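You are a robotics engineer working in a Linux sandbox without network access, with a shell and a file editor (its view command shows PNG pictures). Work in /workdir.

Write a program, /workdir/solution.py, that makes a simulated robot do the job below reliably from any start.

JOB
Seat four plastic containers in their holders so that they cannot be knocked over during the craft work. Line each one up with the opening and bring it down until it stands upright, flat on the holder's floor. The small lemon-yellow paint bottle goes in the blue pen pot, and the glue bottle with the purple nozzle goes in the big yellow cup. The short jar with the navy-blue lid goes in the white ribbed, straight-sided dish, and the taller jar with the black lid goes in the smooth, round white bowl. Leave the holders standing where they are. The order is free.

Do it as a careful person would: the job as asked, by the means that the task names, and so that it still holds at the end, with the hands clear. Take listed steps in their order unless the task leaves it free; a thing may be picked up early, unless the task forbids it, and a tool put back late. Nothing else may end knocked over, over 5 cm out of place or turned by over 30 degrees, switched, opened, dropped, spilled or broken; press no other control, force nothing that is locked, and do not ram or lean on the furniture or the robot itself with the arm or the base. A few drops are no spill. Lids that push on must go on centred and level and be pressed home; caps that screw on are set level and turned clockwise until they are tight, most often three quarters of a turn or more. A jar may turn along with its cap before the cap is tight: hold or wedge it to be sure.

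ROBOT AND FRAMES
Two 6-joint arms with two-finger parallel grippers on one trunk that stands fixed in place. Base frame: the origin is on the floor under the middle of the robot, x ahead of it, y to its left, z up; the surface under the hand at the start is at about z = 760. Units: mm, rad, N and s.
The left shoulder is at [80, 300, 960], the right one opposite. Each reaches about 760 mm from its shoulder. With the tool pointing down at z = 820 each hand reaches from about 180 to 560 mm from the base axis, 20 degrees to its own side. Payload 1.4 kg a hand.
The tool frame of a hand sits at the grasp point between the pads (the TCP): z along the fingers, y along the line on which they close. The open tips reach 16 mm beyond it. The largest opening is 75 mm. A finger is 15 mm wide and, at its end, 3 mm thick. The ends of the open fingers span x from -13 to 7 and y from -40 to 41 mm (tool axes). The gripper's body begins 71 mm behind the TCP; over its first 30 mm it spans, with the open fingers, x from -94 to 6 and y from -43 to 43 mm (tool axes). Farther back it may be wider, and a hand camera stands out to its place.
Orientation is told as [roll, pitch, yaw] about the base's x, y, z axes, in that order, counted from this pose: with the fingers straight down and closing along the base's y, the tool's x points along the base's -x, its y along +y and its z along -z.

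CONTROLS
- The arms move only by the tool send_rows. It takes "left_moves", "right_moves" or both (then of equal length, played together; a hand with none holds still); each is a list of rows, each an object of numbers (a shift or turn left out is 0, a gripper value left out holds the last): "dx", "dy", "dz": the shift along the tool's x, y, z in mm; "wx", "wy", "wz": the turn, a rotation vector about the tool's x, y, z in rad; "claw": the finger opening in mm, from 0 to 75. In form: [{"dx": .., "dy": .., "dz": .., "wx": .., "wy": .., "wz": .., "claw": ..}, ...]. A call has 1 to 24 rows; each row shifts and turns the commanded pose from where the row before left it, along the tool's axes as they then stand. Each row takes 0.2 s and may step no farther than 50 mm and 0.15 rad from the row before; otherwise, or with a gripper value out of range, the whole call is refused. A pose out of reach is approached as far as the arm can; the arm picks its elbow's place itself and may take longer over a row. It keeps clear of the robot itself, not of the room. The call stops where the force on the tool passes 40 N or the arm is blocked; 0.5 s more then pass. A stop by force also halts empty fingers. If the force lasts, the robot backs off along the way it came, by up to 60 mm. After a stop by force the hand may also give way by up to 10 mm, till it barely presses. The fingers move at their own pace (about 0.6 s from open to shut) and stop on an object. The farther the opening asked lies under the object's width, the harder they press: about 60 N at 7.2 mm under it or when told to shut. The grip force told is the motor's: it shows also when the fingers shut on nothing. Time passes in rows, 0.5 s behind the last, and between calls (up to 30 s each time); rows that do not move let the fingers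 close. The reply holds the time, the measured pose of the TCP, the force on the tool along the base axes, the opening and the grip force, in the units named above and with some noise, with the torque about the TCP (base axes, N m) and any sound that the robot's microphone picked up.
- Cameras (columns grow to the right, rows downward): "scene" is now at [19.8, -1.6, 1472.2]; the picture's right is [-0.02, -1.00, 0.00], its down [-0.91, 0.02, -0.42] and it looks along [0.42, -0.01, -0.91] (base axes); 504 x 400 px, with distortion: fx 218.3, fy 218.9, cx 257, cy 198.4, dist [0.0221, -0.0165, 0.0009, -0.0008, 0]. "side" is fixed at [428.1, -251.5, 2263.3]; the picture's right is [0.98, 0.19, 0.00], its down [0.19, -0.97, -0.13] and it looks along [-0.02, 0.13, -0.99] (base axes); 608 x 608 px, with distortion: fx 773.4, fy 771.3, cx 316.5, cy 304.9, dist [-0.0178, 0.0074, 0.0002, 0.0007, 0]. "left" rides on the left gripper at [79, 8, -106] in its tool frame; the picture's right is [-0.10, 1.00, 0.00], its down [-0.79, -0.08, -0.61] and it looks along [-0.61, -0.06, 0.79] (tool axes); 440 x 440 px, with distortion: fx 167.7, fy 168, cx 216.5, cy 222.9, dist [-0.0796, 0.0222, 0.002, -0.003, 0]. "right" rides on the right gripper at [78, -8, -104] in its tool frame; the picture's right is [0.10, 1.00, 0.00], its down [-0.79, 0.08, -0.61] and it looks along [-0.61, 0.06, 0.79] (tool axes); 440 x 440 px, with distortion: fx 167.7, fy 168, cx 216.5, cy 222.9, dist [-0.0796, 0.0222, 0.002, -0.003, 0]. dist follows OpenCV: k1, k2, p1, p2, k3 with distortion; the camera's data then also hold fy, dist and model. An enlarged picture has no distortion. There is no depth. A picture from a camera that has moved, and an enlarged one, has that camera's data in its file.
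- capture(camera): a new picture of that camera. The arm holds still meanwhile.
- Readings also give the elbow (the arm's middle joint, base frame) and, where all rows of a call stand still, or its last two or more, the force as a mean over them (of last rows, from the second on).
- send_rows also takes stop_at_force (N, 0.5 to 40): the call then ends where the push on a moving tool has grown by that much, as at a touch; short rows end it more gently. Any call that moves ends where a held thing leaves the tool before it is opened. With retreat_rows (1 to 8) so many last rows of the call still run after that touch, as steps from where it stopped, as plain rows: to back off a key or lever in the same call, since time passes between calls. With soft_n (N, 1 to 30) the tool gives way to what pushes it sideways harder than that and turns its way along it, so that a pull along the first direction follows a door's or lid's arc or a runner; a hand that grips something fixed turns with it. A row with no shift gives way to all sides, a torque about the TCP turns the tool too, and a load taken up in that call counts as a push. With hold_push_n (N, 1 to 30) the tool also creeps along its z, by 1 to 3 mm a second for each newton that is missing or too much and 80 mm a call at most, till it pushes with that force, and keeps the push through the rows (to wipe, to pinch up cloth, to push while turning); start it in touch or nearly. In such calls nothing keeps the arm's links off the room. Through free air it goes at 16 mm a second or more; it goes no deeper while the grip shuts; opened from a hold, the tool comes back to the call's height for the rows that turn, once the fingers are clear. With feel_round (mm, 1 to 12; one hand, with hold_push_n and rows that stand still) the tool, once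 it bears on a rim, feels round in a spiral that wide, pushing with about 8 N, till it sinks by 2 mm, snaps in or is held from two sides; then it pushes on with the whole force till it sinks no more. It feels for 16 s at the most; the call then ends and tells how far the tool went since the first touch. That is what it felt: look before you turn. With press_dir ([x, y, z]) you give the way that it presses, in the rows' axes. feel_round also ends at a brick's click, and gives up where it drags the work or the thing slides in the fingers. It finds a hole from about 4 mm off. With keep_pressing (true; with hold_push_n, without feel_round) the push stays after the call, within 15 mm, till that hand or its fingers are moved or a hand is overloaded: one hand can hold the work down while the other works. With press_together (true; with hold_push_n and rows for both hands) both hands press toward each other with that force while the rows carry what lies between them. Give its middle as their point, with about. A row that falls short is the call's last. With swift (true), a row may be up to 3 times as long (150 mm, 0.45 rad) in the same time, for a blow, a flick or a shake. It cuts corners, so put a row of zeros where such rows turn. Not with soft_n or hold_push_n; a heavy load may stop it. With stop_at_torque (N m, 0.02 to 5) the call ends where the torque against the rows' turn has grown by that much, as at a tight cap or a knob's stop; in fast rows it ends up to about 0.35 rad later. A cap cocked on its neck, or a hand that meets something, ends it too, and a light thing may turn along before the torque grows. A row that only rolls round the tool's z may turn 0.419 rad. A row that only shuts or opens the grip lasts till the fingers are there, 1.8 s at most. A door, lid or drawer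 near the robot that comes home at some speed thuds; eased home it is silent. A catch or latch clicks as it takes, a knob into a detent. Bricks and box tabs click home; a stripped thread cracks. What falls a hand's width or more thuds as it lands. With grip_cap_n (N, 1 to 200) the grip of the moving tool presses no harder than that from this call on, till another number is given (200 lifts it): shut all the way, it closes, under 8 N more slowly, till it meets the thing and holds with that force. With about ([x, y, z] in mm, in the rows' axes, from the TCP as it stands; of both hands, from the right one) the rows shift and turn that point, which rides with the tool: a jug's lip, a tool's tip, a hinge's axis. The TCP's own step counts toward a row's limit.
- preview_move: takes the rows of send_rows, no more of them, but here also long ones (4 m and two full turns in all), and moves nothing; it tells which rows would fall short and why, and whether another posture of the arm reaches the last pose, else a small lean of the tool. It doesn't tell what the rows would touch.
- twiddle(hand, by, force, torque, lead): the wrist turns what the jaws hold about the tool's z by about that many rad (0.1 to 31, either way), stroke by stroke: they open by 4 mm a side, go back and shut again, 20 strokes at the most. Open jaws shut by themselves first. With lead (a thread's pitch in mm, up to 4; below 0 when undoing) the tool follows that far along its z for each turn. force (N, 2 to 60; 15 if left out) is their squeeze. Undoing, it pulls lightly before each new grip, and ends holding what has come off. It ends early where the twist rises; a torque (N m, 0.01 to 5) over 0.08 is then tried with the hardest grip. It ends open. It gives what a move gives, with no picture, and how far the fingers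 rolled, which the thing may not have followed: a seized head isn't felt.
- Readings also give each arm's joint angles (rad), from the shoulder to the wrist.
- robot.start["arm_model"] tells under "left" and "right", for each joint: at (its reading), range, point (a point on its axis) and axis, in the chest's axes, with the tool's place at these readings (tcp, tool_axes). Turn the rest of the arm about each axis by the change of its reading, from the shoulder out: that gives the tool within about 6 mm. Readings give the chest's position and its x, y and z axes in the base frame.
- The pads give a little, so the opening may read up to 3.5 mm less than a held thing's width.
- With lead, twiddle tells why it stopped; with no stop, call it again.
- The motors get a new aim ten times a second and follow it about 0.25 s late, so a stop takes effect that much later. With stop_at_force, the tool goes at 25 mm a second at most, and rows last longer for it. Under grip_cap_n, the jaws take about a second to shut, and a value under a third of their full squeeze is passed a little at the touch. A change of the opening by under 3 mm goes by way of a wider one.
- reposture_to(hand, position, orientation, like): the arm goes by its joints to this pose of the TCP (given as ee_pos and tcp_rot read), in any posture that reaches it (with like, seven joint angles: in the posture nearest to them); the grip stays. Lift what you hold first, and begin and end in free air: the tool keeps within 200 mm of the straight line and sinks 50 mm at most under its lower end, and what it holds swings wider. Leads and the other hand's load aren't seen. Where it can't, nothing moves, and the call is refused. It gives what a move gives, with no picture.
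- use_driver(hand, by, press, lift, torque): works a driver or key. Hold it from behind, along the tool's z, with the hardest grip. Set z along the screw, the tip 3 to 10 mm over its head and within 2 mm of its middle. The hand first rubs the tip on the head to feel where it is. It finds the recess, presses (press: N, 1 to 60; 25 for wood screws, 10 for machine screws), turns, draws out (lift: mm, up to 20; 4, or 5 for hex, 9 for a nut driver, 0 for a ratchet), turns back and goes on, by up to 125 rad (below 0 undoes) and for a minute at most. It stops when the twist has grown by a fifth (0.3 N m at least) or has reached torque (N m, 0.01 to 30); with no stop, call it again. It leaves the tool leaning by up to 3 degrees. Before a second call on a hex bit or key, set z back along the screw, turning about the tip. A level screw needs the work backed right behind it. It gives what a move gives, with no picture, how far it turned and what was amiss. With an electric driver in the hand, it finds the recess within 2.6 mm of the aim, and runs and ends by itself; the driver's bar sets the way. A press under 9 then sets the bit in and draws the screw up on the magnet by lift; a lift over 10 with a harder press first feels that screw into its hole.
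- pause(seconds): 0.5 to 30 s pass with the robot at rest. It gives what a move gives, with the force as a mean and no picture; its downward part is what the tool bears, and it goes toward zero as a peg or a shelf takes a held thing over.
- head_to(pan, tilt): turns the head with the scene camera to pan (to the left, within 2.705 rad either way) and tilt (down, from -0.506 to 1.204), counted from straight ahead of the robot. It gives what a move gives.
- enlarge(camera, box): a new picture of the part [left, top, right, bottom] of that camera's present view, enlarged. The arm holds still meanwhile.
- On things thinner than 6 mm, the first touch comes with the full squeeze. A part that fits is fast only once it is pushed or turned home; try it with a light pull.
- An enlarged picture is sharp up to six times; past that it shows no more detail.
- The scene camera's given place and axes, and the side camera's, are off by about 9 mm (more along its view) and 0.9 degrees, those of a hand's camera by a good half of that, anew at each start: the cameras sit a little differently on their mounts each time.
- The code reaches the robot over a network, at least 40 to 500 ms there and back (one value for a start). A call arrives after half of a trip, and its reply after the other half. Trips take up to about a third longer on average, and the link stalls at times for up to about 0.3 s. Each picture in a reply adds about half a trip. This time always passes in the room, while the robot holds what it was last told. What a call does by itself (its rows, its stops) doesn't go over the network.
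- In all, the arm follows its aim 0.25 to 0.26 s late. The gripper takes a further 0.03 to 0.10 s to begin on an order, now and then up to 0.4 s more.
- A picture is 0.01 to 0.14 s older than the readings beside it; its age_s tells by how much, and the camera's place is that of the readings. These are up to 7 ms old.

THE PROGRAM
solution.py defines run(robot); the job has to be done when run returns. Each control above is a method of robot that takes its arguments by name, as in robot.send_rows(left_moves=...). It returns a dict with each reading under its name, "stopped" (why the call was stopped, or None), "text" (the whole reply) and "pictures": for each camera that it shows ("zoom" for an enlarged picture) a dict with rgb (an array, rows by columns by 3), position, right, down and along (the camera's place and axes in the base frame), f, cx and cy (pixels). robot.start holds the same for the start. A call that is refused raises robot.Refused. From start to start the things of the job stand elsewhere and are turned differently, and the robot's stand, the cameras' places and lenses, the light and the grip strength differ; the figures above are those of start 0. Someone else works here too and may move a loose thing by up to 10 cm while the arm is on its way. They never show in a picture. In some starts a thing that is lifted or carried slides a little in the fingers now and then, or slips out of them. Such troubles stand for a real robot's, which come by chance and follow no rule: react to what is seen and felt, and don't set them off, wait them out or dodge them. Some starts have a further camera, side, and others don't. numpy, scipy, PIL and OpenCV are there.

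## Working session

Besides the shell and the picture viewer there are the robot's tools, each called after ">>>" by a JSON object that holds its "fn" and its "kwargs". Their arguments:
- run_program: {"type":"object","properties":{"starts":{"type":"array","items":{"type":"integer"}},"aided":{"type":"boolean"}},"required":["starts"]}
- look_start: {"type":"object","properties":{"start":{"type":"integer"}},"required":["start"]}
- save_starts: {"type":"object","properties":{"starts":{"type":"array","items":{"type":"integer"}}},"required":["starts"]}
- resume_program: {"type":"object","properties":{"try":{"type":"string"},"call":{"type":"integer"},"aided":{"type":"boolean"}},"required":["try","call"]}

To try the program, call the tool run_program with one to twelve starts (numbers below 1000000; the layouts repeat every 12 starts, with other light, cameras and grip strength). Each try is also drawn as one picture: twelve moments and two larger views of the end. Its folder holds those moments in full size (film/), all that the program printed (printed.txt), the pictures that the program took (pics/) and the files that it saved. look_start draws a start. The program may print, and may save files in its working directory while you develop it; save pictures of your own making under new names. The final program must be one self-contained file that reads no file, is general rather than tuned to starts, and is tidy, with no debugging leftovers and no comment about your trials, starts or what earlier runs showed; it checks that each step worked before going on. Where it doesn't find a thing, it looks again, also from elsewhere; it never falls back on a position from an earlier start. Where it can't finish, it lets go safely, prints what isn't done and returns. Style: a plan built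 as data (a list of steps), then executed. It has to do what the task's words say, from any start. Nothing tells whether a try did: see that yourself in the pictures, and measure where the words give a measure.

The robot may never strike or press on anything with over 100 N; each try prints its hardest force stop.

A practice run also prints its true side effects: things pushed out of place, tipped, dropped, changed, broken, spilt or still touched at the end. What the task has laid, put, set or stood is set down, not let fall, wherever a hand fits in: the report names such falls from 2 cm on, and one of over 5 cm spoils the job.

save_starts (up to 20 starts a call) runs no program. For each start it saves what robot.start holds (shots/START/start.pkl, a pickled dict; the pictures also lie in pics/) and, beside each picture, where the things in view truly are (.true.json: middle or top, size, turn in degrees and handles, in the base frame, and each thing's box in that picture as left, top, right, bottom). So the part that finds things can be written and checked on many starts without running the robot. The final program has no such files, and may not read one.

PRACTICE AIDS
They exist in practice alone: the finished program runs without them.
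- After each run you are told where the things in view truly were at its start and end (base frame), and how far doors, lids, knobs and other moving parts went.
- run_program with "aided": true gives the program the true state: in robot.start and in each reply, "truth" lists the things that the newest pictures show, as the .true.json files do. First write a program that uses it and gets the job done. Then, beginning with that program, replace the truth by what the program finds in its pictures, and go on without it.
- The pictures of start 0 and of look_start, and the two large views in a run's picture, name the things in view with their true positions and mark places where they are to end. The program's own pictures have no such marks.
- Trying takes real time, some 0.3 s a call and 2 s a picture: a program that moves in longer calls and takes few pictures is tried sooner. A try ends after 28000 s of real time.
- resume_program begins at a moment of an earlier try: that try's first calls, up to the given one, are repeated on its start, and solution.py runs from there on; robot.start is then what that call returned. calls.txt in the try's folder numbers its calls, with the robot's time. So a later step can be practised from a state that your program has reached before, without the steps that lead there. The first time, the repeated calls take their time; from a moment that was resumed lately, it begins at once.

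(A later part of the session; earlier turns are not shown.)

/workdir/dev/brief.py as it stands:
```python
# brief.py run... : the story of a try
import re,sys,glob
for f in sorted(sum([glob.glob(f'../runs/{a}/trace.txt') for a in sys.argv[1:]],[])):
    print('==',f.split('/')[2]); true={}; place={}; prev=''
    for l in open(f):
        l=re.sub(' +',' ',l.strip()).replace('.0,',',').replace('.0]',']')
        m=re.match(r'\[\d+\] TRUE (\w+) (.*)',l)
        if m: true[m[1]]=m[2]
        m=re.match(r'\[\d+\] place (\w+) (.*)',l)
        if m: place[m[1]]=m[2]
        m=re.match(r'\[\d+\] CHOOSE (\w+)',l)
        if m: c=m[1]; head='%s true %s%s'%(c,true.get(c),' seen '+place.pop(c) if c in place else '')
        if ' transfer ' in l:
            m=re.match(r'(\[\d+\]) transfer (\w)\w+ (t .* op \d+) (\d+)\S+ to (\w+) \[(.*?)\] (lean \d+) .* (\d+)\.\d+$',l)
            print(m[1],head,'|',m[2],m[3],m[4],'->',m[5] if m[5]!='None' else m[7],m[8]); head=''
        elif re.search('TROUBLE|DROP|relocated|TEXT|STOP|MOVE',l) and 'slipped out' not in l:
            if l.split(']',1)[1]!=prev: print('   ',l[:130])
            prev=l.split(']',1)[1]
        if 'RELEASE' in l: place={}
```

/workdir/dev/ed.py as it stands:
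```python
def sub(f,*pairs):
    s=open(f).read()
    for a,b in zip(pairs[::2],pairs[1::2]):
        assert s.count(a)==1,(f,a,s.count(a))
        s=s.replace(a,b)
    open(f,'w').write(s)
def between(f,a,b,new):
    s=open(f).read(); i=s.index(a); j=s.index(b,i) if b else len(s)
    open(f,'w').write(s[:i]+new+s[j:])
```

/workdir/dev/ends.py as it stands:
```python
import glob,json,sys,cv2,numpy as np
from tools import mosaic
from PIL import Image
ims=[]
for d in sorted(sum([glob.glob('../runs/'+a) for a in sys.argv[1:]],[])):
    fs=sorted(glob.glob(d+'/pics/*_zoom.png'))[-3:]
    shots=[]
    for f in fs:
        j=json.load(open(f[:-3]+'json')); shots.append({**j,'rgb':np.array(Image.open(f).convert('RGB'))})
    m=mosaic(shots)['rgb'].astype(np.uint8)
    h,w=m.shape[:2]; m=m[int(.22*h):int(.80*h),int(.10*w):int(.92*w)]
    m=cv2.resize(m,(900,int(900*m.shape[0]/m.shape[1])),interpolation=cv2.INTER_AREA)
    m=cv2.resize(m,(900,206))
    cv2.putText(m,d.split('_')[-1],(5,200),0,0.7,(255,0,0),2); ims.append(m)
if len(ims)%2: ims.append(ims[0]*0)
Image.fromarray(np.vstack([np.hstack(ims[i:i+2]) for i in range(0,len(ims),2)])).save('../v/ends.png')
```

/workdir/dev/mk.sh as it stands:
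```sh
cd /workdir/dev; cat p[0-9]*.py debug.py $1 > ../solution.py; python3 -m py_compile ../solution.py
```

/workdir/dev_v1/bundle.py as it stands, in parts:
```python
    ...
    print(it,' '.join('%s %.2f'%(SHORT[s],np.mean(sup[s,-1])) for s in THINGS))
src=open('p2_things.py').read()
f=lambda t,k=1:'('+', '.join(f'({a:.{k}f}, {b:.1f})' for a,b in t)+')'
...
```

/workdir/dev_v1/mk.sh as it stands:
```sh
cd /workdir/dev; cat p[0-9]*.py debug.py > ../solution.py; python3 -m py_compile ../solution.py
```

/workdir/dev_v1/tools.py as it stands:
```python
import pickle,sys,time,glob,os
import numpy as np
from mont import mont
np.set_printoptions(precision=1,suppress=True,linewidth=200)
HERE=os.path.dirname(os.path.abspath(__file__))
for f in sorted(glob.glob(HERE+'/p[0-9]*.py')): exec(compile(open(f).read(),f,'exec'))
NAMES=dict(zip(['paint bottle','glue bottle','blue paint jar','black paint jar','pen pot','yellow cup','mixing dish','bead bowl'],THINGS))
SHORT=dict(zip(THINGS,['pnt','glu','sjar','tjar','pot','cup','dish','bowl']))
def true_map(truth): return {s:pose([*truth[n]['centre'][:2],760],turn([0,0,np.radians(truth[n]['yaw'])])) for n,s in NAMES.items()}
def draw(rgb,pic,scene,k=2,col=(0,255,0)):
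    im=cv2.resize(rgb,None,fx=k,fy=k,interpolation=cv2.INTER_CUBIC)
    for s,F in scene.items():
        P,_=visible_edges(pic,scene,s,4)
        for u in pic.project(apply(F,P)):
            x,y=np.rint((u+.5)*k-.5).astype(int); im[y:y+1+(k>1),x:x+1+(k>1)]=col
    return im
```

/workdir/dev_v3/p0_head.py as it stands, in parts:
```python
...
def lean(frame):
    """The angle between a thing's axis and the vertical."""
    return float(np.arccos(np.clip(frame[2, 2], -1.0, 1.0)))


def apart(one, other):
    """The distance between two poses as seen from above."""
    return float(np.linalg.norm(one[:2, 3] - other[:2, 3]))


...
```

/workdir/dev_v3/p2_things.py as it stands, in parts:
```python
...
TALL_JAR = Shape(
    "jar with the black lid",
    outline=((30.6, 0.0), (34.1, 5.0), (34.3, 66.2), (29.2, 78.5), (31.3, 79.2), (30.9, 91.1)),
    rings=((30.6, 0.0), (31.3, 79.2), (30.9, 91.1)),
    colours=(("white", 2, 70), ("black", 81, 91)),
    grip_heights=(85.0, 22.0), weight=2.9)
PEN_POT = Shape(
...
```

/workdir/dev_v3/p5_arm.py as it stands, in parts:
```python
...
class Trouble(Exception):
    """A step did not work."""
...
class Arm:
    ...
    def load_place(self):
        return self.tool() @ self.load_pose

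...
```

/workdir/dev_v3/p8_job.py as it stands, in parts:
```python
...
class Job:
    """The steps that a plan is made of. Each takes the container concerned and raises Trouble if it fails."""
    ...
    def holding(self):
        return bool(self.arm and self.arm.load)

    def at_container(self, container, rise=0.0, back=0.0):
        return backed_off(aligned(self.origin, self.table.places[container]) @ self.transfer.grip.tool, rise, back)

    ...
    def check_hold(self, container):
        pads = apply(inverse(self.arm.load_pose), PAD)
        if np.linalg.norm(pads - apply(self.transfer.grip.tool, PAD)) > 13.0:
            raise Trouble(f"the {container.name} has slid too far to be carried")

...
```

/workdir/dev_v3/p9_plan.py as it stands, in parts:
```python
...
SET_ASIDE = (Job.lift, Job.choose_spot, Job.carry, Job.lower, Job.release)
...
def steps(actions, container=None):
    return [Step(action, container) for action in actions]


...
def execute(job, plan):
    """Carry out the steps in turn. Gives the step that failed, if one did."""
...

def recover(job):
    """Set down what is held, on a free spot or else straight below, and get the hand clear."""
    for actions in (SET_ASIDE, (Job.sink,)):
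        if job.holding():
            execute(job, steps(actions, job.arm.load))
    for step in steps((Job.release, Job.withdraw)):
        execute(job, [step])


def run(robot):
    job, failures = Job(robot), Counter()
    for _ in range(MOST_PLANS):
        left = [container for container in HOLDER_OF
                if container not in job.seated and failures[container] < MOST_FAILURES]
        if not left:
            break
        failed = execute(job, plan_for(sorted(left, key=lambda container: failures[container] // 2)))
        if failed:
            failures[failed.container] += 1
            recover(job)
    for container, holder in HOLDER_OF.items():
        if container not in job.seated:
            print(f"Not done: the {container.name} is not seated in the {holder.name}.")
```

>>> {"fn": "run_program", "kwargs": {"starts": [1200,22,42,2402], "aided": true}}

```text
start 1200: the program ran to its end; ended at 247 s after 158 calls; force stops 0; side effects: none; picture: runs/023_start1200/film.png
truly, at the start (base frame, mm): paint bottle middle [423.0, 22.0, 806.0], turned 131.0 degrees; pen pot middle [552.0, -121.0, 809.0], turned 76.0 degrees; blue paint jar middle [430.0, 130.0, 788.0], turned -90.0 degrees; mixing dish middle [549.0, 76.0, 783.0], turned 47.0 degrees; glue bottle middle [390.0, -71.0, 847.0], turned 177.0 degrees; yellow cup middle [514.0, -398.0, 835.0], turned 78.0 degrees; black paint jar middle [408.0, 361.0, 804.0], turned -92.0 degrees; bead bowl middle [575.0, 293.0, 785.0], turned -85.0 degrees; black paint lid middle [408.0, 361.0, 845.0], turned -92.0 degrees; blue paint lid middle [430.0, 130.0, 813.0], turned -90.0 degrees; bottle cap middle [423.0, 22.0, 848.0], turned 131.0 degrees; small wooden heart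 middle [679.0, 410.0, 763.0], turned -80.0 degrees; pine plaque middle [730.0, 270.0, 766.0], turned -90.0 degrees; wooden star middle [743.0, 476.0, 763.0], turned -70.0 degrees; fine brush middle [749.0, 141.0, 764.0], turned -2.0 degrees; slatted wooden heart middle [829.0, -218.0, 764.0], turned 154.0 degrees
truly, at the end (base frame, mm): paint bottle middle [554.0, -121.0, 810.0], turned 116.0 degrees; pen pot middle [552.0, -121.0, 809.0], turned 76.0 degrees; blue paint jar middle [549.0, 75.0, 796.0], turned -86.0 degrees; mixing dish middle [549.0, 76.0, 783.0], turned 48.0 degrees; glue bottle middle [520.0, -400.0, 884.0], turned 127.0 degrees; yellow cup middle [522.0, -400.0, 835.0], turned 78.0 degrees; black paint jar middle [575.0, 293.0, 818.0], turned -100.0 degrees; bead bowl middle [575.0, 293.0, 785.0], turned -85.0 degrees

start 22: the program ran to its end; ended at 245 s after 152 calls; force stops 0; side effects: none; picture: runs/023_start22/film.png
truly, at the start (base frame, mm): paint bottle middle [446.0, 20.0, 806.0], turned -152.0 degrees; pen pot middle [599.0, -116.0, 809.0], turned 164.0 degrees; blue paint jar middle [480.0, 130.0, 788.0], turned -90.0 degrees; mixing dish middle [595.0, 69.0, 783.0], turned -174.0 degrees; glue bottle middle [462.0, -124.0, 847.0], turned -125.0 degrees; yellow cup middle [466.0, -295.0, 835.0], turned -9.0 degrees; black paint jar middle [458.0, 283.0, 804.0], turned -21.0 degrees; bead bowl middle [595.0, 237.0, 785.0], turned 20.0 degrees; black paint lid middle [458.0, 283.0, 845.0], turned -21.0 degrees; blue paint lid middle [480.0, 130.0, 813.0], turned -90.0 degrees; bottle cap middle [446.0, 20.0, 848.0], turned -152.0 degrees; small wooden heart middle [729.0, 410.0, 763.0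], turned -80.0 degrees; pine plaque middle [780.0, 270.0, 766.0], turned -90.0 degrees; wooden star middle [793.0, 476.0, 763.0], turned -70.0 degrees
truly, at the end (base frame, mm): paint bottle middle [604.0, -115.0, 810.0], turned -169.0 degrees; pen pot middle [599.0, -116.0, 809.0], turned 164.0 degrees; blue paint jar middle [599.0, 65.0, 796.0], turned -87.0 degrees; mixing dish middle [595.0, 69.0, 783.0], turned -173.0 degrees; glue bottle middle [467.0, -296.0, 883.0], turned -153.0 degrees; yellow cup middle [466.0, -295.0, 835.0], turned -9.0 degrees; black paint jar middle [595.0, 237.0, 818.0], turned -27.0 degrees; bead bowl middle [595.0, 237.0, 785.0], turned 20.0 degrees

start 42: the program ran to its end; ended at 731 s after 343 calls; force stops 0; side effects: mixing dish was pushed out of place; mixing dish is still touched; picture: runs/023_start42/film.png
truly, at the start (base frame, mm): paint bottle middle [427.0, 44.0, 806.0], turned 130.0 degrees; pen pot middle [600.0, -157.0, 809.0], turned -52.0 degrees; blue paint jar middle [480.0, 130.0, 788.0], turned -90.0 degrees; mixing dish middle [623.0, 125.0, 783.0], turned -76.0 degrees; glue bottle middle [468.0, -115.0, 847.0], turned -45.0 degrees; yellow cup middle [530.0, -317.0, 835.0], turned -18.0 degrees; black paint jar middle [442.0, 307.0, 804.0], turned 46.0 degrees; bead bowl middle [603.0, 360.0, 785.0], turned 51.0 degrees; black paint lid middle [442.0, 307.0, 845.0], turned 46.0 degrees; blue paint lid middle [480.0, 130.0, 813.0], turned -90.0 degrees; bottle cap middle [427.0, 44.0, 848.0], turned 130.0 degrees; small wooden heart middle [729.0, 410.0, 763.0], turned -80.0 degrees; pine plaque middle [780.0, 270.0, 766.0], turned -90.0 degrees; wooden star middle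 [793.0, 476.0, 763.0], turned -70.0 degrees
truly, at the end (base frame, mm): paint bottle middle [602.0, -157.0, 810.0], turned 104.0 degrees; pen pot middle [600.0, -157.0, 809.0], turned -52.0 degrees; blue paint jar middle [174.0, 546.0, 1011.0], turned -12.0 degrees; mixing dish middle [168.0, 535.0, 1002.0], turned 4.0 degrees; glue bottle middle [532.0, -317.0, 884.0], turned -71.0 degrees; yellow cup middle [532.0, -317.0, 835.0], turned -18.0 degrees; black paint jar middle [603.0, 360.0, 818.0], turned 60.0 degrees; bead bowl middle [603.0, 360.0, 785.0], turned 51.0 degrees; blue paint lid middle [178.0, 553.0, 1035.0], turned -12.0 degrees
inspect: the ribbed dish is not where it was
find: the ribbed dish was not found
find: the ribbed dish was not found
find: the ribbed dish was not found
find: the ribbed dish was not found
find: the ribbed dish was not found
find: the ribbed dish was not found
find: the ribbed dish was not found
Not done: the jar with the navy-blue lid is not seated in the ribbed dish.

start 2402: the program ran to its end; ended at 314 s after 184 calls; force stops 0; side effects: none; picture: runs/023_start2402/film.png
truly, at the start (base frame, mm): paint bottle middle [531.0, -54.0, 806.0], turned -102.0 degrees; pen pot middle [618.0, -137.0, 809.0], turned 177.0 degrees; blue paint jar middle [480.0, 130.0, 788.0], turned -90.0 degrees; mixing dish middle [600.0, 87.0, 783.0], turned -127.0 degrees; glue bottle middle [427.0, -143.0, 847.0], turned 141.0 degrees; yellow cup middle [581.0, -336.0, 835.0], turned -60.0 degrees; black paint jar middle [491.0, 310.0, 804.0], turned -88.0 degrees; bead bowl middle [622.0, 241.0, 785.0], turned -76.0 degrees; black paint lid middle [491.0, 310.0, 845.0], turned -88.0 degrees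; blue paint lid middle [480.0, 130.0, 813.0], turned -90.0 degrees; bottle cap middle [531.0, -54.0, 848.0], turned -102.0 degrees; small wooden heart middle [729.0, 410.0, 763.0], turned -80.0 degrees; pine plaque middle [780.0, 270.0, 766.0], turned -90.0 degrees; wooden star middle [793.0, 476.0, 763.0], turned -70.0 degrees
truly, at the end (base frame, mm): paint bottle middle [621.0, -137.0, 810.0], turned -108.0 degrees; pen pot middle [618.0, -137.0, 809.0], turned 177.0 degrees; blue paint jar middle [602.0, 86.0, 796.0], turned -89.0 degrees; mixing dish middle [600.0, 87.0, 783.0], turned -127.0 degrees; glue bottle middle [582.0, -337.0, 884.0], turned 120.0 degrees; yellow cup middle [583.0, -338.0, 835.0], turned -60.0 degrees; black paint jar middle [622.0, 241.0, 818.0], turned -108.0 degrees; bead bowl middle [622.0, 241.0, 785.0], turned -76.0 degrees
check_hold: the lemon-yellow paint bottle has slid too far to be carried
lift: the lemon-yellow paint bottle slipped out of the fingers
```

```bash
cd /workdir/dev && python3 slides.py '023_*' | cut -c1-170; for s in 1200 22 42 2402; do echo == $s; awk '/GRASP tjar/{p=1} /WITHDRAW/{p=0} p' ../runs/023_start$s/trace.txt | grep -E "TRUE|miss|closed|rest|seat|slid|[A-Z]{4,} tjar" | sed 's/  */ /g' | cut -c1-100 | grep -vE "CHECK|CARRY" | head -32 | tr '\n' ';' | cut -c1-1500; echo; done; grep -h "slid" -B1 ../runs/023_*/trace.txt | grep search | sed 's/  */ /g' | cut -c1-100
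```

```text
== 1200
[91] GRASP tjar;[93] miss [ 1.7 1.3 -0.7] [0.3 0.4 0. ] 2.09 74.90;[94] TRUE tjar [408.0, 362.0, 804.0] 0 ;[94] closed 67.00 60.30;[94] LIFT tjar;[95] TRUE tjar [409.0, 362.0, 830.0] 1 ;[97] TRUE tjar [576.0, 298.0, 912.0] 1 ;[99] TRUE tjar [577.0, 294.0, 870.0] 1 ;[100] TRUE tjar [576.0, 293.0, 869.0] 0 ;[101] miss [2.2 0.1 3.4] [ 0.1 -0.6 0. ] 3.31 66.70;[101] LOWER tjar;[102] TRUE tjar [576.0, 294.0, 835.0] 0 ;[103] TRUE tjar [574.0, 294.0, 835.0] 0 ;[104] miss [0.4 0.2 0.7] [-0.1 0.1 -0.1] 0.52 66.70;[105] TRUE tjar [574.0, 293.0, 819.0] 0 ;[106] TRUE tjar [575.0, 293.0, 818.0] 0 ;[110] rest [ 0.9 -0.2 13.3] 0.22 [ 0.5 -0.8 1.5];[110] RELEASE tjar;[112] INSPECT tjar;[113] seat [ 0.3 0. 13. ] 0.27;

== 22
[92] GRASP tjar;[94] miss [1.3 0.5 0.4] [ 0.1 0.2 -0.1] 1.42 74.90;[95] TRUE tjar [458.0, 284.0, 804.0] 0 ;[95] closed 67.70 55.90;[95] LIFT tjar;[96] TRUE tjar [458.0, 284.0, 828.0] 0 ;[98] TRUE tjar [596.0, 243.0, 911.0] 1 ;[100] TRUE tjar [596.0, 238.0, 867.0] 1 ;[101] miss [1. 0.6 2.3] [-0. -0.3 0. ] 1.85 67.70;[101] LOWER tjar;[102] TRUE tjar [597.0, 238.0, 835.0] 1 ;[103] TRUE tjar [595.0, 238.0, 834.0] 1 ;[104] miss [0.8 0.3 0.9] [ 0. -0.1 -0.1] 1.01 67.70;[105] TRUE tjar [594.0, 238.0, 819.0] 1 ;[106] TRUE tjar [596.0, 237.0, 819.0] 1 ;[107] TRUE tjar [596.0, 237.0, 818.0] 1 ;[108] TRUE tjar [595.0, 237.0, 818.0] 1 ;[110] rest [ 0.6 -0.5 14.3] 0.19 [-2.4 0.1 -1.5];[110] RELEASE tjar;[112] INSPECT tjar;[113] seat [-0.1 0.4 14.3] 0.27;

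== 42
[88] GRASP tjar;[90] miss [-1. 0.3 -1.4] [-0.2 0.1 0. ] 1.27 75.00;[91] closed 66.20 52.90;[91] LIFT tjar;[92] TRUE tjar [442.0, 307.0, 829.0] 0 ;[94] TRUE tjar [605.0, 356.0, 911.0] 1 ;[96] TRUE tjar [604.0, 359.0, 869.0] 1 ;[97] TRUE tjar [603.0, 360.0, 867.0] 0 ;[98] miss [ 1.1 -1.3 2.1] [-0.1 -0.1 0.1] 1.96 66.20;[98] LOWER tjar;[99] TRUE tjar [603.0, 361.0, 835.0] 1 ;[100] miss [0.7 0.9 1. ] [ 0.3 -0.1 -0.1] 1.17 66.20;[101] TRUE tjar [603.0, 362.0, 821.0] 0 ;[102] TRUE tjar [604.0, 361.0, 820.0] 1 ;[103] TRUE tjar [604.0, 361.0, 819.0] 1 ;[103] TRUE bowl [604.0, 361.0, 786.0] 2 ;[104] TRUE tjar [603.0, 360.0, 818.0] 1 ;[104] TRUE bowl [603.0, 360.0, 785.0] 0 ;[106] rest [ 0.2 -0.3 13.5] 0.44 [-1.4 0.2 -0.4];[106] RELEASE tjar;[108] INSPECT tjar;[109] seat [ 0.3 -0.4 13.3] 0.23;

== 2402
[120] GRASP tjar;[123] miss [ 1.3 -0.5 -0.8] [0. 0.4 0. ] 1.42 75.00;[124] closed 67.40 56.80;[124] LIFT tjar;[125] TRUE tjar [491.0, 310.0, 826.0] 0 ;[127] TRUE tjar [623.0, 247.0, 907.0] 4 ;[128] slid tjar 0.61;[129] TRUE tjar [626.0, 241.0, 870.0] 1 ;[130] TRUE tjar [619.0, 241.0, 861.0] 1 ;[131] TRUE tjar [621.0, 241.0, 865.0] 1 ;[132] TRUE tjar [622.0, 241.0, 866.0] 0 ;[132] miss [-0.3 0.5 -0.3] [0. 0.4 0. ] 0.97 67.20;[132] LOWER tjar;[133] TRUE tjar [622.0, 241.0, 835.0] 0 ;[134] TRUE tjar [621.0, 241.0, 835.0] 0 ;[134] miss [0.4 0.2 0.9] [ 0. -0.1 0.1] 0.75 67.20;[135] TRUE tjar [622.0, 241.0, 821.0] 1 ;[136] TRUE tjar [622.0, 241.0, 818.0] 1 ;[140] rest [ 0.7 0.1 13.3] 0.27 [-2.7 1.4 -0.5];[140] RELEASE tjar;[142] INSPECT tjar;[143] seat [ 0.2 0.1 13.4] 0.31;

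[62] track search [13.3 -2.1 14. ] [-0.4 -2. 0.6] pnt=0.75 pnt=236
[128] track search [2.1 0.1 2.6] [-0.3 -2.6 0.2] tjar=0.75 tjar=188
[127] track search [-4.5 1.2 7.7] [-0.5 5. 0.2] sjar=0.66 sjar=169
```

```bash
cd /workdir/dev && awk '/GRASP pnt/{p=1} /CLEAR_VIEW/{if(p) exit} p' ../runs/023_start2402/trace.txt | sed 's/  */ /g' | cut -c1-130; echo; awk '/LOWER glu/{p=1} /WITHDRAW/{if(p) exit} p' ../runs/023_start1200/trace.txt | grep -vE "track|table|edge" | sed 's/  */ /g' | cut -c1-100
```

```text
[55] GRASP pnt
[56] edge [-1.9 0.3 -0.6] [-0.4 -0.1 0. ] 2.00 [ 0.3 -5.5 13. -9.9 6.3 0.3]
[57] edge [-1.3 -1.1 -2.1] [0.2 0.3 0.1] 2.03 [ 0.6 0.7 4.8 0.3 -4.3 1.9]
[58] edge [0.3 0.1 0.9] [0.1 0. 0.1] 0.55 [ 0.2 -0.4 -4. 5.1 -1. 1.6]
[59] table [ 1.8 -1.7 0.5] [-1.6 -0.7 2. ] pot=0.83/166 bowl=0.72/142 dish=0.63/184 sjar=0.75/62 pnt=0.67/255
[59] miss [ 1.7 -0.6 0.9] [0.2 0.2 0.1] 1.87 74.80
[60] TRUE pnt [531.0, -54.0, 807.0] 1 
[60] closed 24.10 56.90
[60] LIFT pnt
[61] TRUE pnt [530.0, -56.0, 827.0] 0 
[62] TRUE pnt [532.0, -54.0, 807.0] 1 
[62] track stay [-0.6 -0.3 -0.3] [ 0.5 0.4 -0.5] pnt=0.41 pnt=209
[62] track search [13.3 -2.1 14. ] [-0.4 -2. 0.6] pnt=0.75 pnt=236
[62] slid pnt 0.61
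[62] table [ 1.6 -1.9 -0.1] [-1.6 -0.7 2.1] pot=0.76/217 bowl=0.63/142 dish=0.66/197 sjar=0.77/62
[62] CHECK_HOLD pnt
[62] TROUBLE the lemon-yellow paint bottle has slid too far to be carried
[62] LIFT pnt
[63] TRUE pnt [533.0, -54.0, 806.0] 0 
[63] STOP stopped in row 1 (right hand): the held thing left the tool; the commanded pose is now the measured one
[63] TROUBLE the lemon-yellow paint bottle slipped out of the fingers
[63] RELEASE None
[65] WITHDRAW None

[26] LOWER glu
[27] TRUE glu [513.0, -400.0, 949.0] 0 
[28] miss [-0.9 -1.1 0.6] [ 0.2 -0.4 -0.2] 1.85 28.70
[29] TRUE glu [513.0, -399.0, 899.0] 0 
[30] miss [-0.6 -1.4 1.1] [-0. 0.2 0. ] 1.64 28.70
[31] TRUE glu [514.0, -399.0, 885.0] 0 
[31] probe 0.00 2.08 inf [ 0.7 -0.5 0.2]
[32] TRUE glu [516.0, -399.0, 884.0] 0 
[32] TRUE cup [516.0, -399.0, 835.0] 0 
[32] probe 3.00 3.78 1.30 [ 1.4 -1.3 1.2]
[33] TRUE glu [520.0, -400.0, 884.0] 1 
[33] TRUE cup [522.0, -400.0, 835.0] 0 
[33] probe 6.00 6.51 0.28 [ 2.4 -1.3 3.2]
[36] rest [ 0.7 0.2 36.5] 1.57 [ 0.2 -0.2 0.6]
[36] RELEASE glu
[38] INSPECT glu
[39] seat [-1.8 -0. 36.4] 0.64
```

```bash
cd /workdir/dev && python3 - <<'E'
from ed import *
sub('p2_things.py','grip_heights=(85.0, 22.0)','grip_heights=(60.0, 85.0, 22.0)')
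sub('p8_job.py','''    def at_container(self, container, rise=0.0, back=0.0):''','''    def over_origin(self):
        """Whether the held container still hangs upright over the place where it stood."""
        place = self.arm.load_place()
        return apart(place, self.origin) < 12.0 and max(lean(place), lean(self.origin)) < 0.12

    def at_container(self, container, rise=0.0, back=0.0):''')
between('p9_plan.py','def recover(job):','def run(robot):','''def recover(job):
    """Set down what is held, where it stood, on a free spot or else straight below, and get the hand clear."""
    if job.holding() and not job.over_origin():
        execute(job, steps(SET_ASIDE, job.arm.load))
    if job.holding():
        execute(job, steps([Job.sink], job.arm.load))
    for step in steps((Job.release, Job.withdraw)):
        execute(job, [step])


''')
E
cat pl.py | head -60; cat drop.py
```

```text
# offline planner test: normal and fallen cases
from tools import *
rng=np.random.default_rng(int(sys.argv[1]))
runs=sorted(os.path.basename(p) for p in glob.glob('../runs/01[12]_*'))
_route=Arm.route
def DIAG(self,goal,places):
    try: return _route(self,goal,places)
    except Trouble:
        start,balls=self.tool(),self.balls()
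        print('  ROUTE load',bool(self.load),'gaps',clearance(np.array([start,goal]),balls,places),'reach',self.spare_reach(np.array([start,goal])),'start',start[:3,3],np.degrees(self.posture(start)),'goal',goal[:3,3],np.degrees(self.posture(goal)))
        raise
Arm.route=DIAG
def sim(job,c,out):
    for k in range(4):
        job.arm=None
        t0=time.time(); job.choose(c); t=job.transfer; g=t.grip; arm=job.arm=g.arm
        out.append('%s t%.0f h%.0f %.0f->%s %.0f (%.0fs)'%(arm.name[0],np.degrees(np.arctan2(-g.tool[2,0],-g.tool[2,2])),apply(g.tool,PAD)[2],g.cost,'SEAT' if t.holder else 'lean%.0f'%np.degrees(lean(t.goal)),t.cost,time.time()-t0))
        def at(f): arm.reading=lambda: f
        arm.opening=lambda: 75.0
        at(arm.parked()); arm.route(job.at_container(c,HOVER,STAND_OFF),job.table.places)
        at(job.at_container(c)); arm.opening=lambda: g.width
        arm.load=c; arm.load_pose=inverse(arm.tool())@job.table.take(c)
        at(shifted(arm.tool(),UP*25)); st=arm.route(job.at_goal(job.depth()+OVER_RIM),job.table.places)
        at(job.at_goal(0)); job.table.put(c,arm.load_place()); arm.load=None
        arm.opening=lambda: min(75,g.width+10)
        at(backed_off(arm.tool(),45)); arm.route(arm.parked(),job.table.places)
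        if t.holder: return
for n in range(int(sys.argv[2])):
    run=runs[n%12] if sys.argv[3]=='normal' else rng.choice(runs)
    st=pickle.load(open(f'../shots/{run.split("start")[1]}/start.pkl','rb')); T=true_map({t['name']:t for t in load(run)[0]['truth']})
    class R: start=st
    job=Job(R)
    for s,f in T.items(): job.table.put(s,f)
    cs=list(HOLDER_OF); out=[]
    try:
        if sys.argv[3]=='normal':
            for c in cs: sim(job,c,out)
        else:
            k=rng.integers(4); c=cs[k]
            for d in cs[:k]: job.table.put(d,shifted(T[HOLDER_OF[d]],UP*HOLDER_OF[d].floor))
            while 1:
                u=rng.uniform(); p=T[c][:3,3]*u+(1-u)*T[HOLDER_OF[c]][:3,3]+np.r_[rng.normal(size=2)*45,0]
                f=pose(p)@resting(c,turn(UP*rng.uniform(0,6.3))@turn((np.pi if k>1 and rng.uniform()<.25 else np.pi/2,0,0)))
                if distances(apply(f,c.skin),without(job.table.places,c)).min()>0 and p[0]>380: break
            job.table.put(c,f); out.append(desc(c,f)+' gap %.0f'%distances(apply(f,c.skin),without(job.table.places,c)).min())
            sim(job,c,out)
    except Trouble as e: out.append('!!!! '+str(e))
    print(run[9:],' | '.join(out),flush=True)


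# ---- practice only: let go of containers in mid-carry
_DROP, _STAGE, LATE = {}, [0], True
_send = Arm.send


def _dropping_send(self, rows, aim, **options):
    if self.load in _DROP and len(rows) > 2 and (options and _TXT and _STAGE[0] > 0 if LATE else not options and len(rows) > 5):
        k = int(_DROP.pop(self.load) * len(rows))
        rows = rows[:k + 3]
        rows[k] = {**rows[k], 'claw': float(min(75, self.held_at + 14))}
        trace('      DROP', self.load, k)
        aim = self.aim
        for r in rows: aim = aim @ pose([r[c] for c in ('dx', 'dy', 'dz')], turn([r[c] for c in ('wx', 'wy', 'wz')]))
        self.state = self.robot.send_rows(**{self.name + '_moves': rows})
        return _send(self, [{'claw': 0.0}, {}], self.reading() if self.state['stopped'] else aim)
    _STAGE[0] = _STAGE[0] + 1 if self.load and not options else _STAGE[0] * bool(self.load)
    return _send(self, rows, aim, **options)


Arm.send = _dropping_send
_run2 = run


def run(robot):
    rng = np.random.default_rng(int(abs(sum(t['yaw'] for t in robot.start['truth']))))
    for c in WHICH(rng): _DROP[c] = rng.uniform(0.1, 0.85)
    _run2(robot)


def WHICH(rng): return list(HOLDER_OF)
```

```bash
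cd /workdir/dev && (python3 pl.py 1 12 normal > a.txt &  python3 pl.py 5 40 fallen > b.txt; wait); grep -c . a.txt b.txt; grep -h '!!!!' a.txt b.txt | cut -c1-200; cut -d'|' -f3 a.txt | tr '\n' ';'; echo; grep tjar b.txt | cut -c1-200
cat > hold.py <<'E'


# ---- practice only: exercise the put-back branch once for each container
_FAILED = set()


def _check_hold(job, container):
    if container not in _FAILED:
        _FAILED.add(container)
        raise Trouble("forced")
    Job.check_hold(job, container)


TRANSFER = tuple(_check_hold if a is Job.check_hold else a for a in TRANSFER)
E
cat drop.py > both.py; cat hold.py >> both.py; cat >> both.py <<'E'
LATE = False
def WHICH(rng): return [TALL_JAR]
E
sh mk.sh both.py
```

```text
a.txt:12
b.txt:41
14 pnt [648. -60. 778.] lean 90 dir 145 gap 25 | r t60 h89 2776->lean0 2997 (2s) | !!!! the right hand has no clear way
15 glu [ 611. -247.  781.] lean 90 dir -114 gap 13 | !!!! no hand has the room and the reach to move the glue bottle
9 glu [ 596. -228.  781.] lean 90 dir -93 gap 45 | !!!! no hand has the room and the reach to move the glue bottle
 l t35 h60 1->SEAT 2 (0s) ; l t35 h60 1->SEAT 3 (0s) ; l t35 h60 2->SEAT 3 (0s) ; l t35 h60 2->SEAT 4 (0s) ; l t35 h60 1->SEAT 2 (0s) ; l t35 h60 1->SEAT 2 (0s) ; l t35 h60 1->SEAT 3 (0s) ; l t35 h60 2->SEAT 4 (0s) ; l t35 h60 2->SEAT 3 (0s) ; l t35 h60 1->SEAT 2 (0s) ; l t35 h60 2->SEAT 3 (0s) ; l t35 h60 1->SEAT 2 (0s) ;
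9 tjar [467. 490. 794.] lean 90 dir 153 gap 95 | l t-50 h60 174->lean0 960 (4s) | l t35 h60 1->SEAT 2 (0s)
8 tjar [450. 432. 794.] lean 90 dir -110 gap 5 | l t-50 h60 499->lean0 1352 (4s) | l t35 h60 1->SEAT 3 (0s)
15 tjar [426. 366. 794.] lean 90 dir 25 gap 28 | l t120 h60 63->lean90 1314 (3s) | r t60 h60 609->lean0 887 (4s) | l t35 h60 1->SEAT 3 (0s)
6 tjar [423. 378. 794.] lean 90 dir 92 gap 94 | l t60 h60 502->lean0 768 (3s) | l t35 h60 1->SEAT 2 (0s)
9 tjar [390. 392. 794.] lean 90 dir 113 gap 7 | l t60 h60 492->lean0 816 (3s) | l t35 h60 1->SEAT 2 (0s)
15 tjar [484. 358. 806.] lean 180 dir -139 gap 3 | l t140 h60 818->lean90 2227 (3s) | r t60 h60 609->lean0 887 (3s) | l t35 h60 1->SEAT 3 (0s)
10 tjar [558. 147. 806.] lean 180 dir -27 gap 9 | r t-120 h22 935->lean90 2801 (3s) | l t-50 h60 124->lean0 858 (4s) | l t35 h60 1->SEAT 2 (0s)
10 tjar [479. 258. 794.] lean 90 dir -130 gap 19 | l t-50 h60 211->lean0 975 (4s) | l t35 h60 1->SEAT 3 (0s)
6 tjar [542. 267. 794.] lean 90 dir 98 gap 5 | l t-50 h60 816->lean0 1621 (3s) | l t35 h60 1->SEAT 3 (0s)
10 tjar [480. 280. 794.] lean 90 dir -14 gap 23 | l t120 h60 13->lean90 1230 (3s) | l t60 h60 592->lean0 859 (3s) | l t35 h60 1->SEAT 2 (0s)
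4 tjar [453. 151. 806.] lean 180 dir 103 gap 12 | l t-130 h60 327->lean90 2728 (3s) | r t-50 h60 117->lean0 858 (4s) | l t35 h60 2->SEAT 3 (0s)
14 tjar [541. 323. 806.] lean 180 dir -174 gap 27 | l t-130 h60 244->lean90 1893 (3s) | l t60 h60 500->lean0 758 (4s) | l t35 h60 2->SEAT 3 (0s)
```

>>> {"fn": "run_program", "kwargs": {"starts": [3,8,11], "aided": true}}

```text
start 3: the program ran to its end; ended at 555 s after 303 calls; force stops 0; side effects: none; picture: runs/024_start3/film.png
truly, at the start (base frame, mm): paint bottle middle [441.0, 8.0, 806.0], turned -36.0 degrees; pen pot middle [592.0, -109.0, 809.0], turned 48.0 degrees; blue paint jar middle [480.0, 130.0, 788.0], turned -90.0 degrees; mixing dish middle [624.0, 110.0, 783.0], turned -127.0 degrees; glue bottle middle [573.0, -228.0, 847.0], turned -148.0 degrees; yellow cup middle [549.0, -379.0, 835.0], turned -173.0 degrees; black paint jar middle [481.0, 395.0, 804.0], turned -51.0 degrees; bead bowl middle [487.0, 269.0, 785.0], turned -175.0 degrees; black paint lid middle [481.0, 395.0, 845.0], turned -51.0 degrees; blue paint lid middle [480.0, 130.0, 813.0], turned -90.0 degrees; bottle cap middle [441.0, 8.0, 848.0], turned -36.0 degrees; small wooden heart middle [729.0, 410.0, 763.0], turned -80.0 degrees; pine plaque middle [780.0, 270.0, 766.0], turned -90.0 degrees; wooden star middle [793.0, 476.0, 763.0], turned -70.0 degrees
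truly, at the end (base frame, mm): paint bottle middle [594.0, -109.0, 810.0], turned -52.0 degrees; pen pot middle [592.0, -109.0, 809.0], turned 48.0 degrees; blue paint jar middle [625.0, 110.0, 796.0], turned -96.0 degrees; mixing dish middle [624.0, 110.0, 783.0], turned -127.0 degrees; glue bottle middle [551.0, -380.0, 883.0], turned -167.0 degrees; yellow cup middle [551.0, -380.0, 835.0], turned -174.0 degrees; black paint jar middle [487.0, 269.0, 818.0], turned -67.0 degrees; bead bowl middle [487.0, 269.0, 785.0], turned -175.0 degrees; black paint lid middle [487.0, 269.0, 859.0], turned -67.0 degrees
_check_hold: forced
_check_hold: forced
_check_hold: forced
carry: the jar with the black lid slipped out of the fingers
_check_hold: forced

start 8: the program ran to its end; ended at 764 s after 441 calls; force stops 0; side effects: bead bowl tipped; bead bowl was pushed out of place; picture: runs/024_start8/film.png
truly, at the start (base frame, mm): paint bottle middle [561.0, 46.0, 806.0], turned -157.0 degrees; pen pot middle [483.0, -67.0, 809.0], turned -44.0 degrees; blue paint jar middle [430.0, 180.0, 788.0], turned -90.0 degrees; mixing dish middle [550.0, 159.0, 783.0], turned -15.0 degrees; glue bottle middle [412.0, 35.0, 847.0], turned -15.0 degrees; yellow cup middle [527.0, -252.0, 835.0], turned 58.0 degrees; black paint jar middle [402.0, 345.0, 804.0], turned 144.0 degrees; bead bowl middle [543.0, 421.0, 785.0], turned 102.0 degrees; black paint lid middle [402.0, 345.0, 845.0], turned 144.0 degrees; blue paint lid middle [430.0, 180.0, 813.0], turned -90.0 degrees; bottle cap middle [561.0, 46.0, 848.0], turned -157.0 degrees; small wooden heart middle [679.0, 460.0, 763.0], turned -80.0 degrees; pine plaque middle [730.0, 320.0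, 766.0], turned -90.0 degrees; fine brush middle [749.0, 191.0, 764.0], turned -2.0 degrees; wooden star middle [743.0, 526.0, 763.0], turned -70.0 degrees; wide brush middle [760.0, 146.0, 765.0], turned 2.0 degrees
truly, at the end (base frame, mm): paint bottle middle [483.0, -67.0, 810.0], turned -166.0 degrees; pen pot middle [483.0, -67.0, 809.0], turned -44.0 degrees; blue paint jar middle [556.0, 159.0, 796.0], turned -97.0 degrees; mixing dish middle [550.0, 159.0, 783.0], turned -15.0 degrees; glue bottle middle [529.0, -252.0, 883.0], turned -50.0 degrees; yellow cup middle [530.0, -252.0, 835.0], turned 59.0 degrees; black paint jar middle [508.0, 392.0, 821.0], turned 144.0 degrees; bead bowl middle [524.0, 406.0, 796.0], turned 113.0 degrees; black paint lid middle [515.0, 398.0, 861.0], turned 144.0 degrees
_check_hold: forced
_check_hold: forced
_check_hold: forced
carry: the jar with the black lid slipped out of the fingers
_check_hold: forced
find: the round bowl was not found
find: the round bowl was not found
find: the round bowl was not found
find: the round bowl was not found
find: the round bowl was not found
find: the round bowl was not found
Not done: the jar with the black lid is not seated in the round bowl.

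start 11: the program ran to its end; ended at 544 s after 342 calls; force stops 0; side effects: none; picture: runs/024_start11/film.png
truly, at the start (base frame, mm): paint bottle middle [393.0, -36.0, 806.0], turned 156.0 degrees; pen pot middle [535.0, -67.0, 809.0], turned -29.0 degrees; blue paint jar middle [430.0, 130.0, 788.0], turned -90.0 degrees; mixing dish middle [544.0, 56.0, 783.0], turned -70.0 degrees; glue bottle middle [403.0, -256.0, 847.0], turned -31.0 degrees; yellow cup middle [537.0, -286.0, 835.0], turned -173.0 degrees; black paint jar middle [427.0, 382.0, 804.0], turned 3.0 degrees; bead bowl middle [603.0, 286.0, 785.0], turned -96.0 degrees; black paint lid middle [427.0, 382.0, 845.0], turned 3.0 degrees; blue paint lid middle [430.0, 130.0, 813.0], turned -90.0 degrees; bottle cap middle [393.0, -36.0, 848.0], turned 156.0 degrees; small wooden heart middle [679.0, 410.0, 763.0], turned -80.0 degrees; pine plaque middle [730.0, 270.0, 766.0], turned -90.0 degrees; wooden star middle [743.0, 476.0, 763.0], turned -70.0 degrees; fine brush middle [749.0, 141.0, 764.0], turned -2.0 degrees; wooden tag middle [810.0, 420.0, 763.0], turned -102.0 degrees
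truly, at the end (base frame, mm): paint bottle middle [540.0, -66.0, 810.0], turned 150.0 degrees; pen pot middle [535.0, -67.0, 809.0], turned -29.0 degrees; blue paint jar middle [545.0, 55.0, 796.0], turned -96.0 degrees; mixing dish middle [544.0, 56.0, 783.0], turned -70.0 degrees; glue bottle middle [538.0, -286.0, 884.0], turned -45.0 degrees; yellow cup middle [538.0, -285.0, 835.0], turned -173.0 degrees; black paint jar middle [603.0, 286.0, 818.0], turned -12.0 degrees; bead bowl middle [603.0, 286.0, 785.0], turned -95.0 degrees
_check_hold: forced
_check_hold: forced
_check_hold: forced
_check_hold: the jar with the black lid has slid too far to be carried
_check_hold: forced
carry: the jar with the black lid slipped out of the fingers
```

```bash
cd /workdir/dev && python3 brief.py '024_*' | cut -c1-170 | grep -v forced | head -70; n=$(grep -n "DROP" ../runs/024_start8/trace.txt | cut -d: -f1); sed -n "$n,+22p" ../runs/024_start8/trace.txt | sed 's/  */ /g' | cut -c1-140; python3 ends.py 024_start8
```

```text
== 024_start11
[8] glu true None | r t 40 h 139 op 75 1 -> cup 2
[42] glu true [408, -255, 847] 0 | r t 45 h 139 op 75 2 -> cup 5
[77] pnt true None | r t 40 h 89 op 75 2 -> pot 4
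[111] pnt true [398, -32, 806] 0 | r t 40 h 89 op 75 2 -> pot 4
[147] tjar true None | l t 35 h 60 op 75 2 -> bowl 3
[182] tjar true [433, 383, 804] 0 | l t 35 h 60 op 75 0 -> bowl 0
    [196] TROUBLE the jar with the black lid has slid too far to be carried
[209] sjar true None | l t 35 h 46 op 75 0 -> dish 1
[243] sjar true [438, 127, 788] 0 | l t 35 h 46 op 75 0 -> dish 0
[278] tjar true [435, 384, 804] 0 | l t 35 h 60 op 75 0 -> bowl 1
    [293] DROP tjar 2
[303] tjar true [438, 385, 804] 0 | l t 35 h 60 op 75 0 -> bowl 0
== 024_start3
[8] glu true None | r t 45 h 139 op 75 9 -> cup 18
[33] glu true [546, -232, 847] 0 | r t 45 h 139 op 75 9 -> cup 19
[70] pnt true None | r t 40 h 89 op 75 1 -> pot 2
[103] pnt true [443, 9, 806] 0 | r t 40 h 89 op 75 2 -> pot 12
[139] tjar true None | l t 35 h 60 op 75 0 -> bowl 2
[173] tjar true [483, 395, 804] 0 | l t 40 h 60 op 75 0 -> bowl 1
    [185] DROP tjar 2
[195] sjar true None | l t 40 h 46 op 75 1 -> dish 3
[232] sjar true [483, 129, 788] 0 | l t 40 h 46 op 75 1 -> dish 3
[270] tjar true [472, 392, 804] 0 | l t 40 h 60 op 75 0 -> bowl 1
== 024_start8
[8] glu true None | r t 40 h 139 op 75 1 -> cup 3
[38] glu true [406, 30, 847] 0 | r t 40 h 139 op 75 0 -> cup 2
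[74] pnt true None | l t 40 h 89 op 75 1 -> pot 3
[102] pnt true [562, 43, 806] 0 | l t 40 h 89 op 75 1 -> pot 3
[138] tjar true None | l t 35 h 60 op 75 0 -> bowl 2
[171] tjar true [405, 345, 804] 0 | l t 35 h 60 op 75 0 -> bowl 2
    [184] DROP tjar 10
[202] sjar true None | l t 35 h 46 op 75 1 -> dish 3
[243] sjar true [436, 180, 788] 0 | l t 35 h 46 op 75 1 -> dish 3
    [287] relocated bowl None
    [289] relocated bowl [ 793.6 -326.4 760. ]
    [291] relocated bowl [ 786.8 -352.1 760. ]
    [295] relocated bowl None
    [299] relocated bowl [796.3 245.8 760. ]
    [301] TROUBLE the round bowl was not found
    [315] relocated bowl [788.3 293.6 760. ]
    [317] relocated bowl None
    [319] relocated bowl [ 786.5 -351.9 760. ]
    [323] relocated bowl None
    [325] relocated bowl [794.9 233.5 760. ]
    [327] relocated bowl [795.1 248.4 760. ]
    [329] TROUBLE the round bowl was not found
    [343] relocated bowl None
    [345] relocated bowl [ 780.4 -324. 760. ]
    [347] relocated bowl [ 789.1 -352.8 760. ]
    [351] relocated bowl None
    [355] relocated bowl [794.1 246.3 760. ]
    [357] TROUBLE the round bowl was not found
    [371] relocated bowl [788.7 309.7 760. ]
    [373] relocated bowl [ 795.3 -326. 760. ]
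    [375] relocated bowl [ 789.2 -352. 760. ]
    [379] relocated bowl None
    [381] relocated bowl [787.7 225.2 760. ]
    [383] relocated bowl [789.2 242.9 760. ]
    [385] TROUBLE the round bowl was not found
    [399] relocated bowl [784.4 306.8 760. ]
    [401] relocated bowl [ 787.7 -321.3 760. ]
    [403] relocated bowl [ 789. -352.8 760. ]
    [407] relocated bowl None
    [411] relocated bowl [790.5 245.2 760. ]
    [413] TROUBLE the round bowl was not found
    [427] relocated bowl [787.7 303.4 760. ]
    [429] relocated bowl [ 783.5 -322.3 760. ]
    [431] relocated bowl [ 741.3 -357.1 760. ]
    [435] relocated bowl None
[184] DROP tjar 10
[185] TRUE tjar [509.0, 393.0, 821.0] 15 144.00
[185] TRUE bowl [525.0, 407.0, 795.0] 44 112.00
[186] TRUE tjar [508.0, 392.0, 821.0] 13 144.00
[186] TRUE bowl [524.0, 406.0, 796.0] 45 113.00
[186] TROUBLE the jar with the black lid slipped out of the fingers
[186] RELEASE None
[188] WITHDRAW None
[190] CLEAR_VIEW None
[190] SURVEY None
[194] survey -13.10 [-0.5 -0.6] cup=0.77 glu=0.78 pot=0.66 dish=0.75 sjar=0.67 pnt=0.83
[194] survey -14.39 [-0.7 -0.7] cup=0.78 glu=0.79 pot=0.66 dish=0.74 sjar=0.66 pnt=0.83 tjar=0.43
[198] survey -15.39 [-0.7 -0.7] cup=0.76 glu=0.78 pot=0.64 tjar=0.43 dish=0.75 sjar=0.70 pnt=0.78
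[198] survey -14.73 [-0.7 -0.7] cup=0.76 glu=0.78 pot=0.64 dish=0.76 sjar=0.70 pnt=0.78
[202] survey -15.30 [-0.6 -0.7] cup=0.77 glu=0.77 pot=0.67 tjar=0.39 dish=0.74 sjar=0.68 pnt=0.79
[202] survey -14.29 [-0.5 -0.6] cup=0.77 glu=0.77 pot=0.67 dish=0.75 sjar=0.68 pnt=0.78
[202] FIND sjar
[202] CHOOSE sjar
[202] transfer left t 35 h 46 op 75 1.54 to dish [555.6 147.5 768. ] lean 0 [12.4 -2.9 3.9] 3.42
[202] APPROACH sjar
[204] table [ 6.1 -6.7 -2.6] [-0.8 0.1 -0.2] cup=0.65/62 pot=0.69/131 bowl=0.27/29 dish=0.67/125 sjar=0.68/96 glu=0.61/23 pnt=0.71/24 tjar=0
[206] table [ 5. -7.8 -0.9] [-1. 0.1 -0.2] cup=0.38/19 pot=0.79/115 bowl=0.03/28 dish=0.71/164 sjar=0.74/160 pnt=0.88/21 tjar=0.56/18
[208] edge [1.1 1. 1.2] [-0.4 -0.1 -0. ] 1.64 [ 0.5 -1. -4. 3.8 6.5 -0.2]
```

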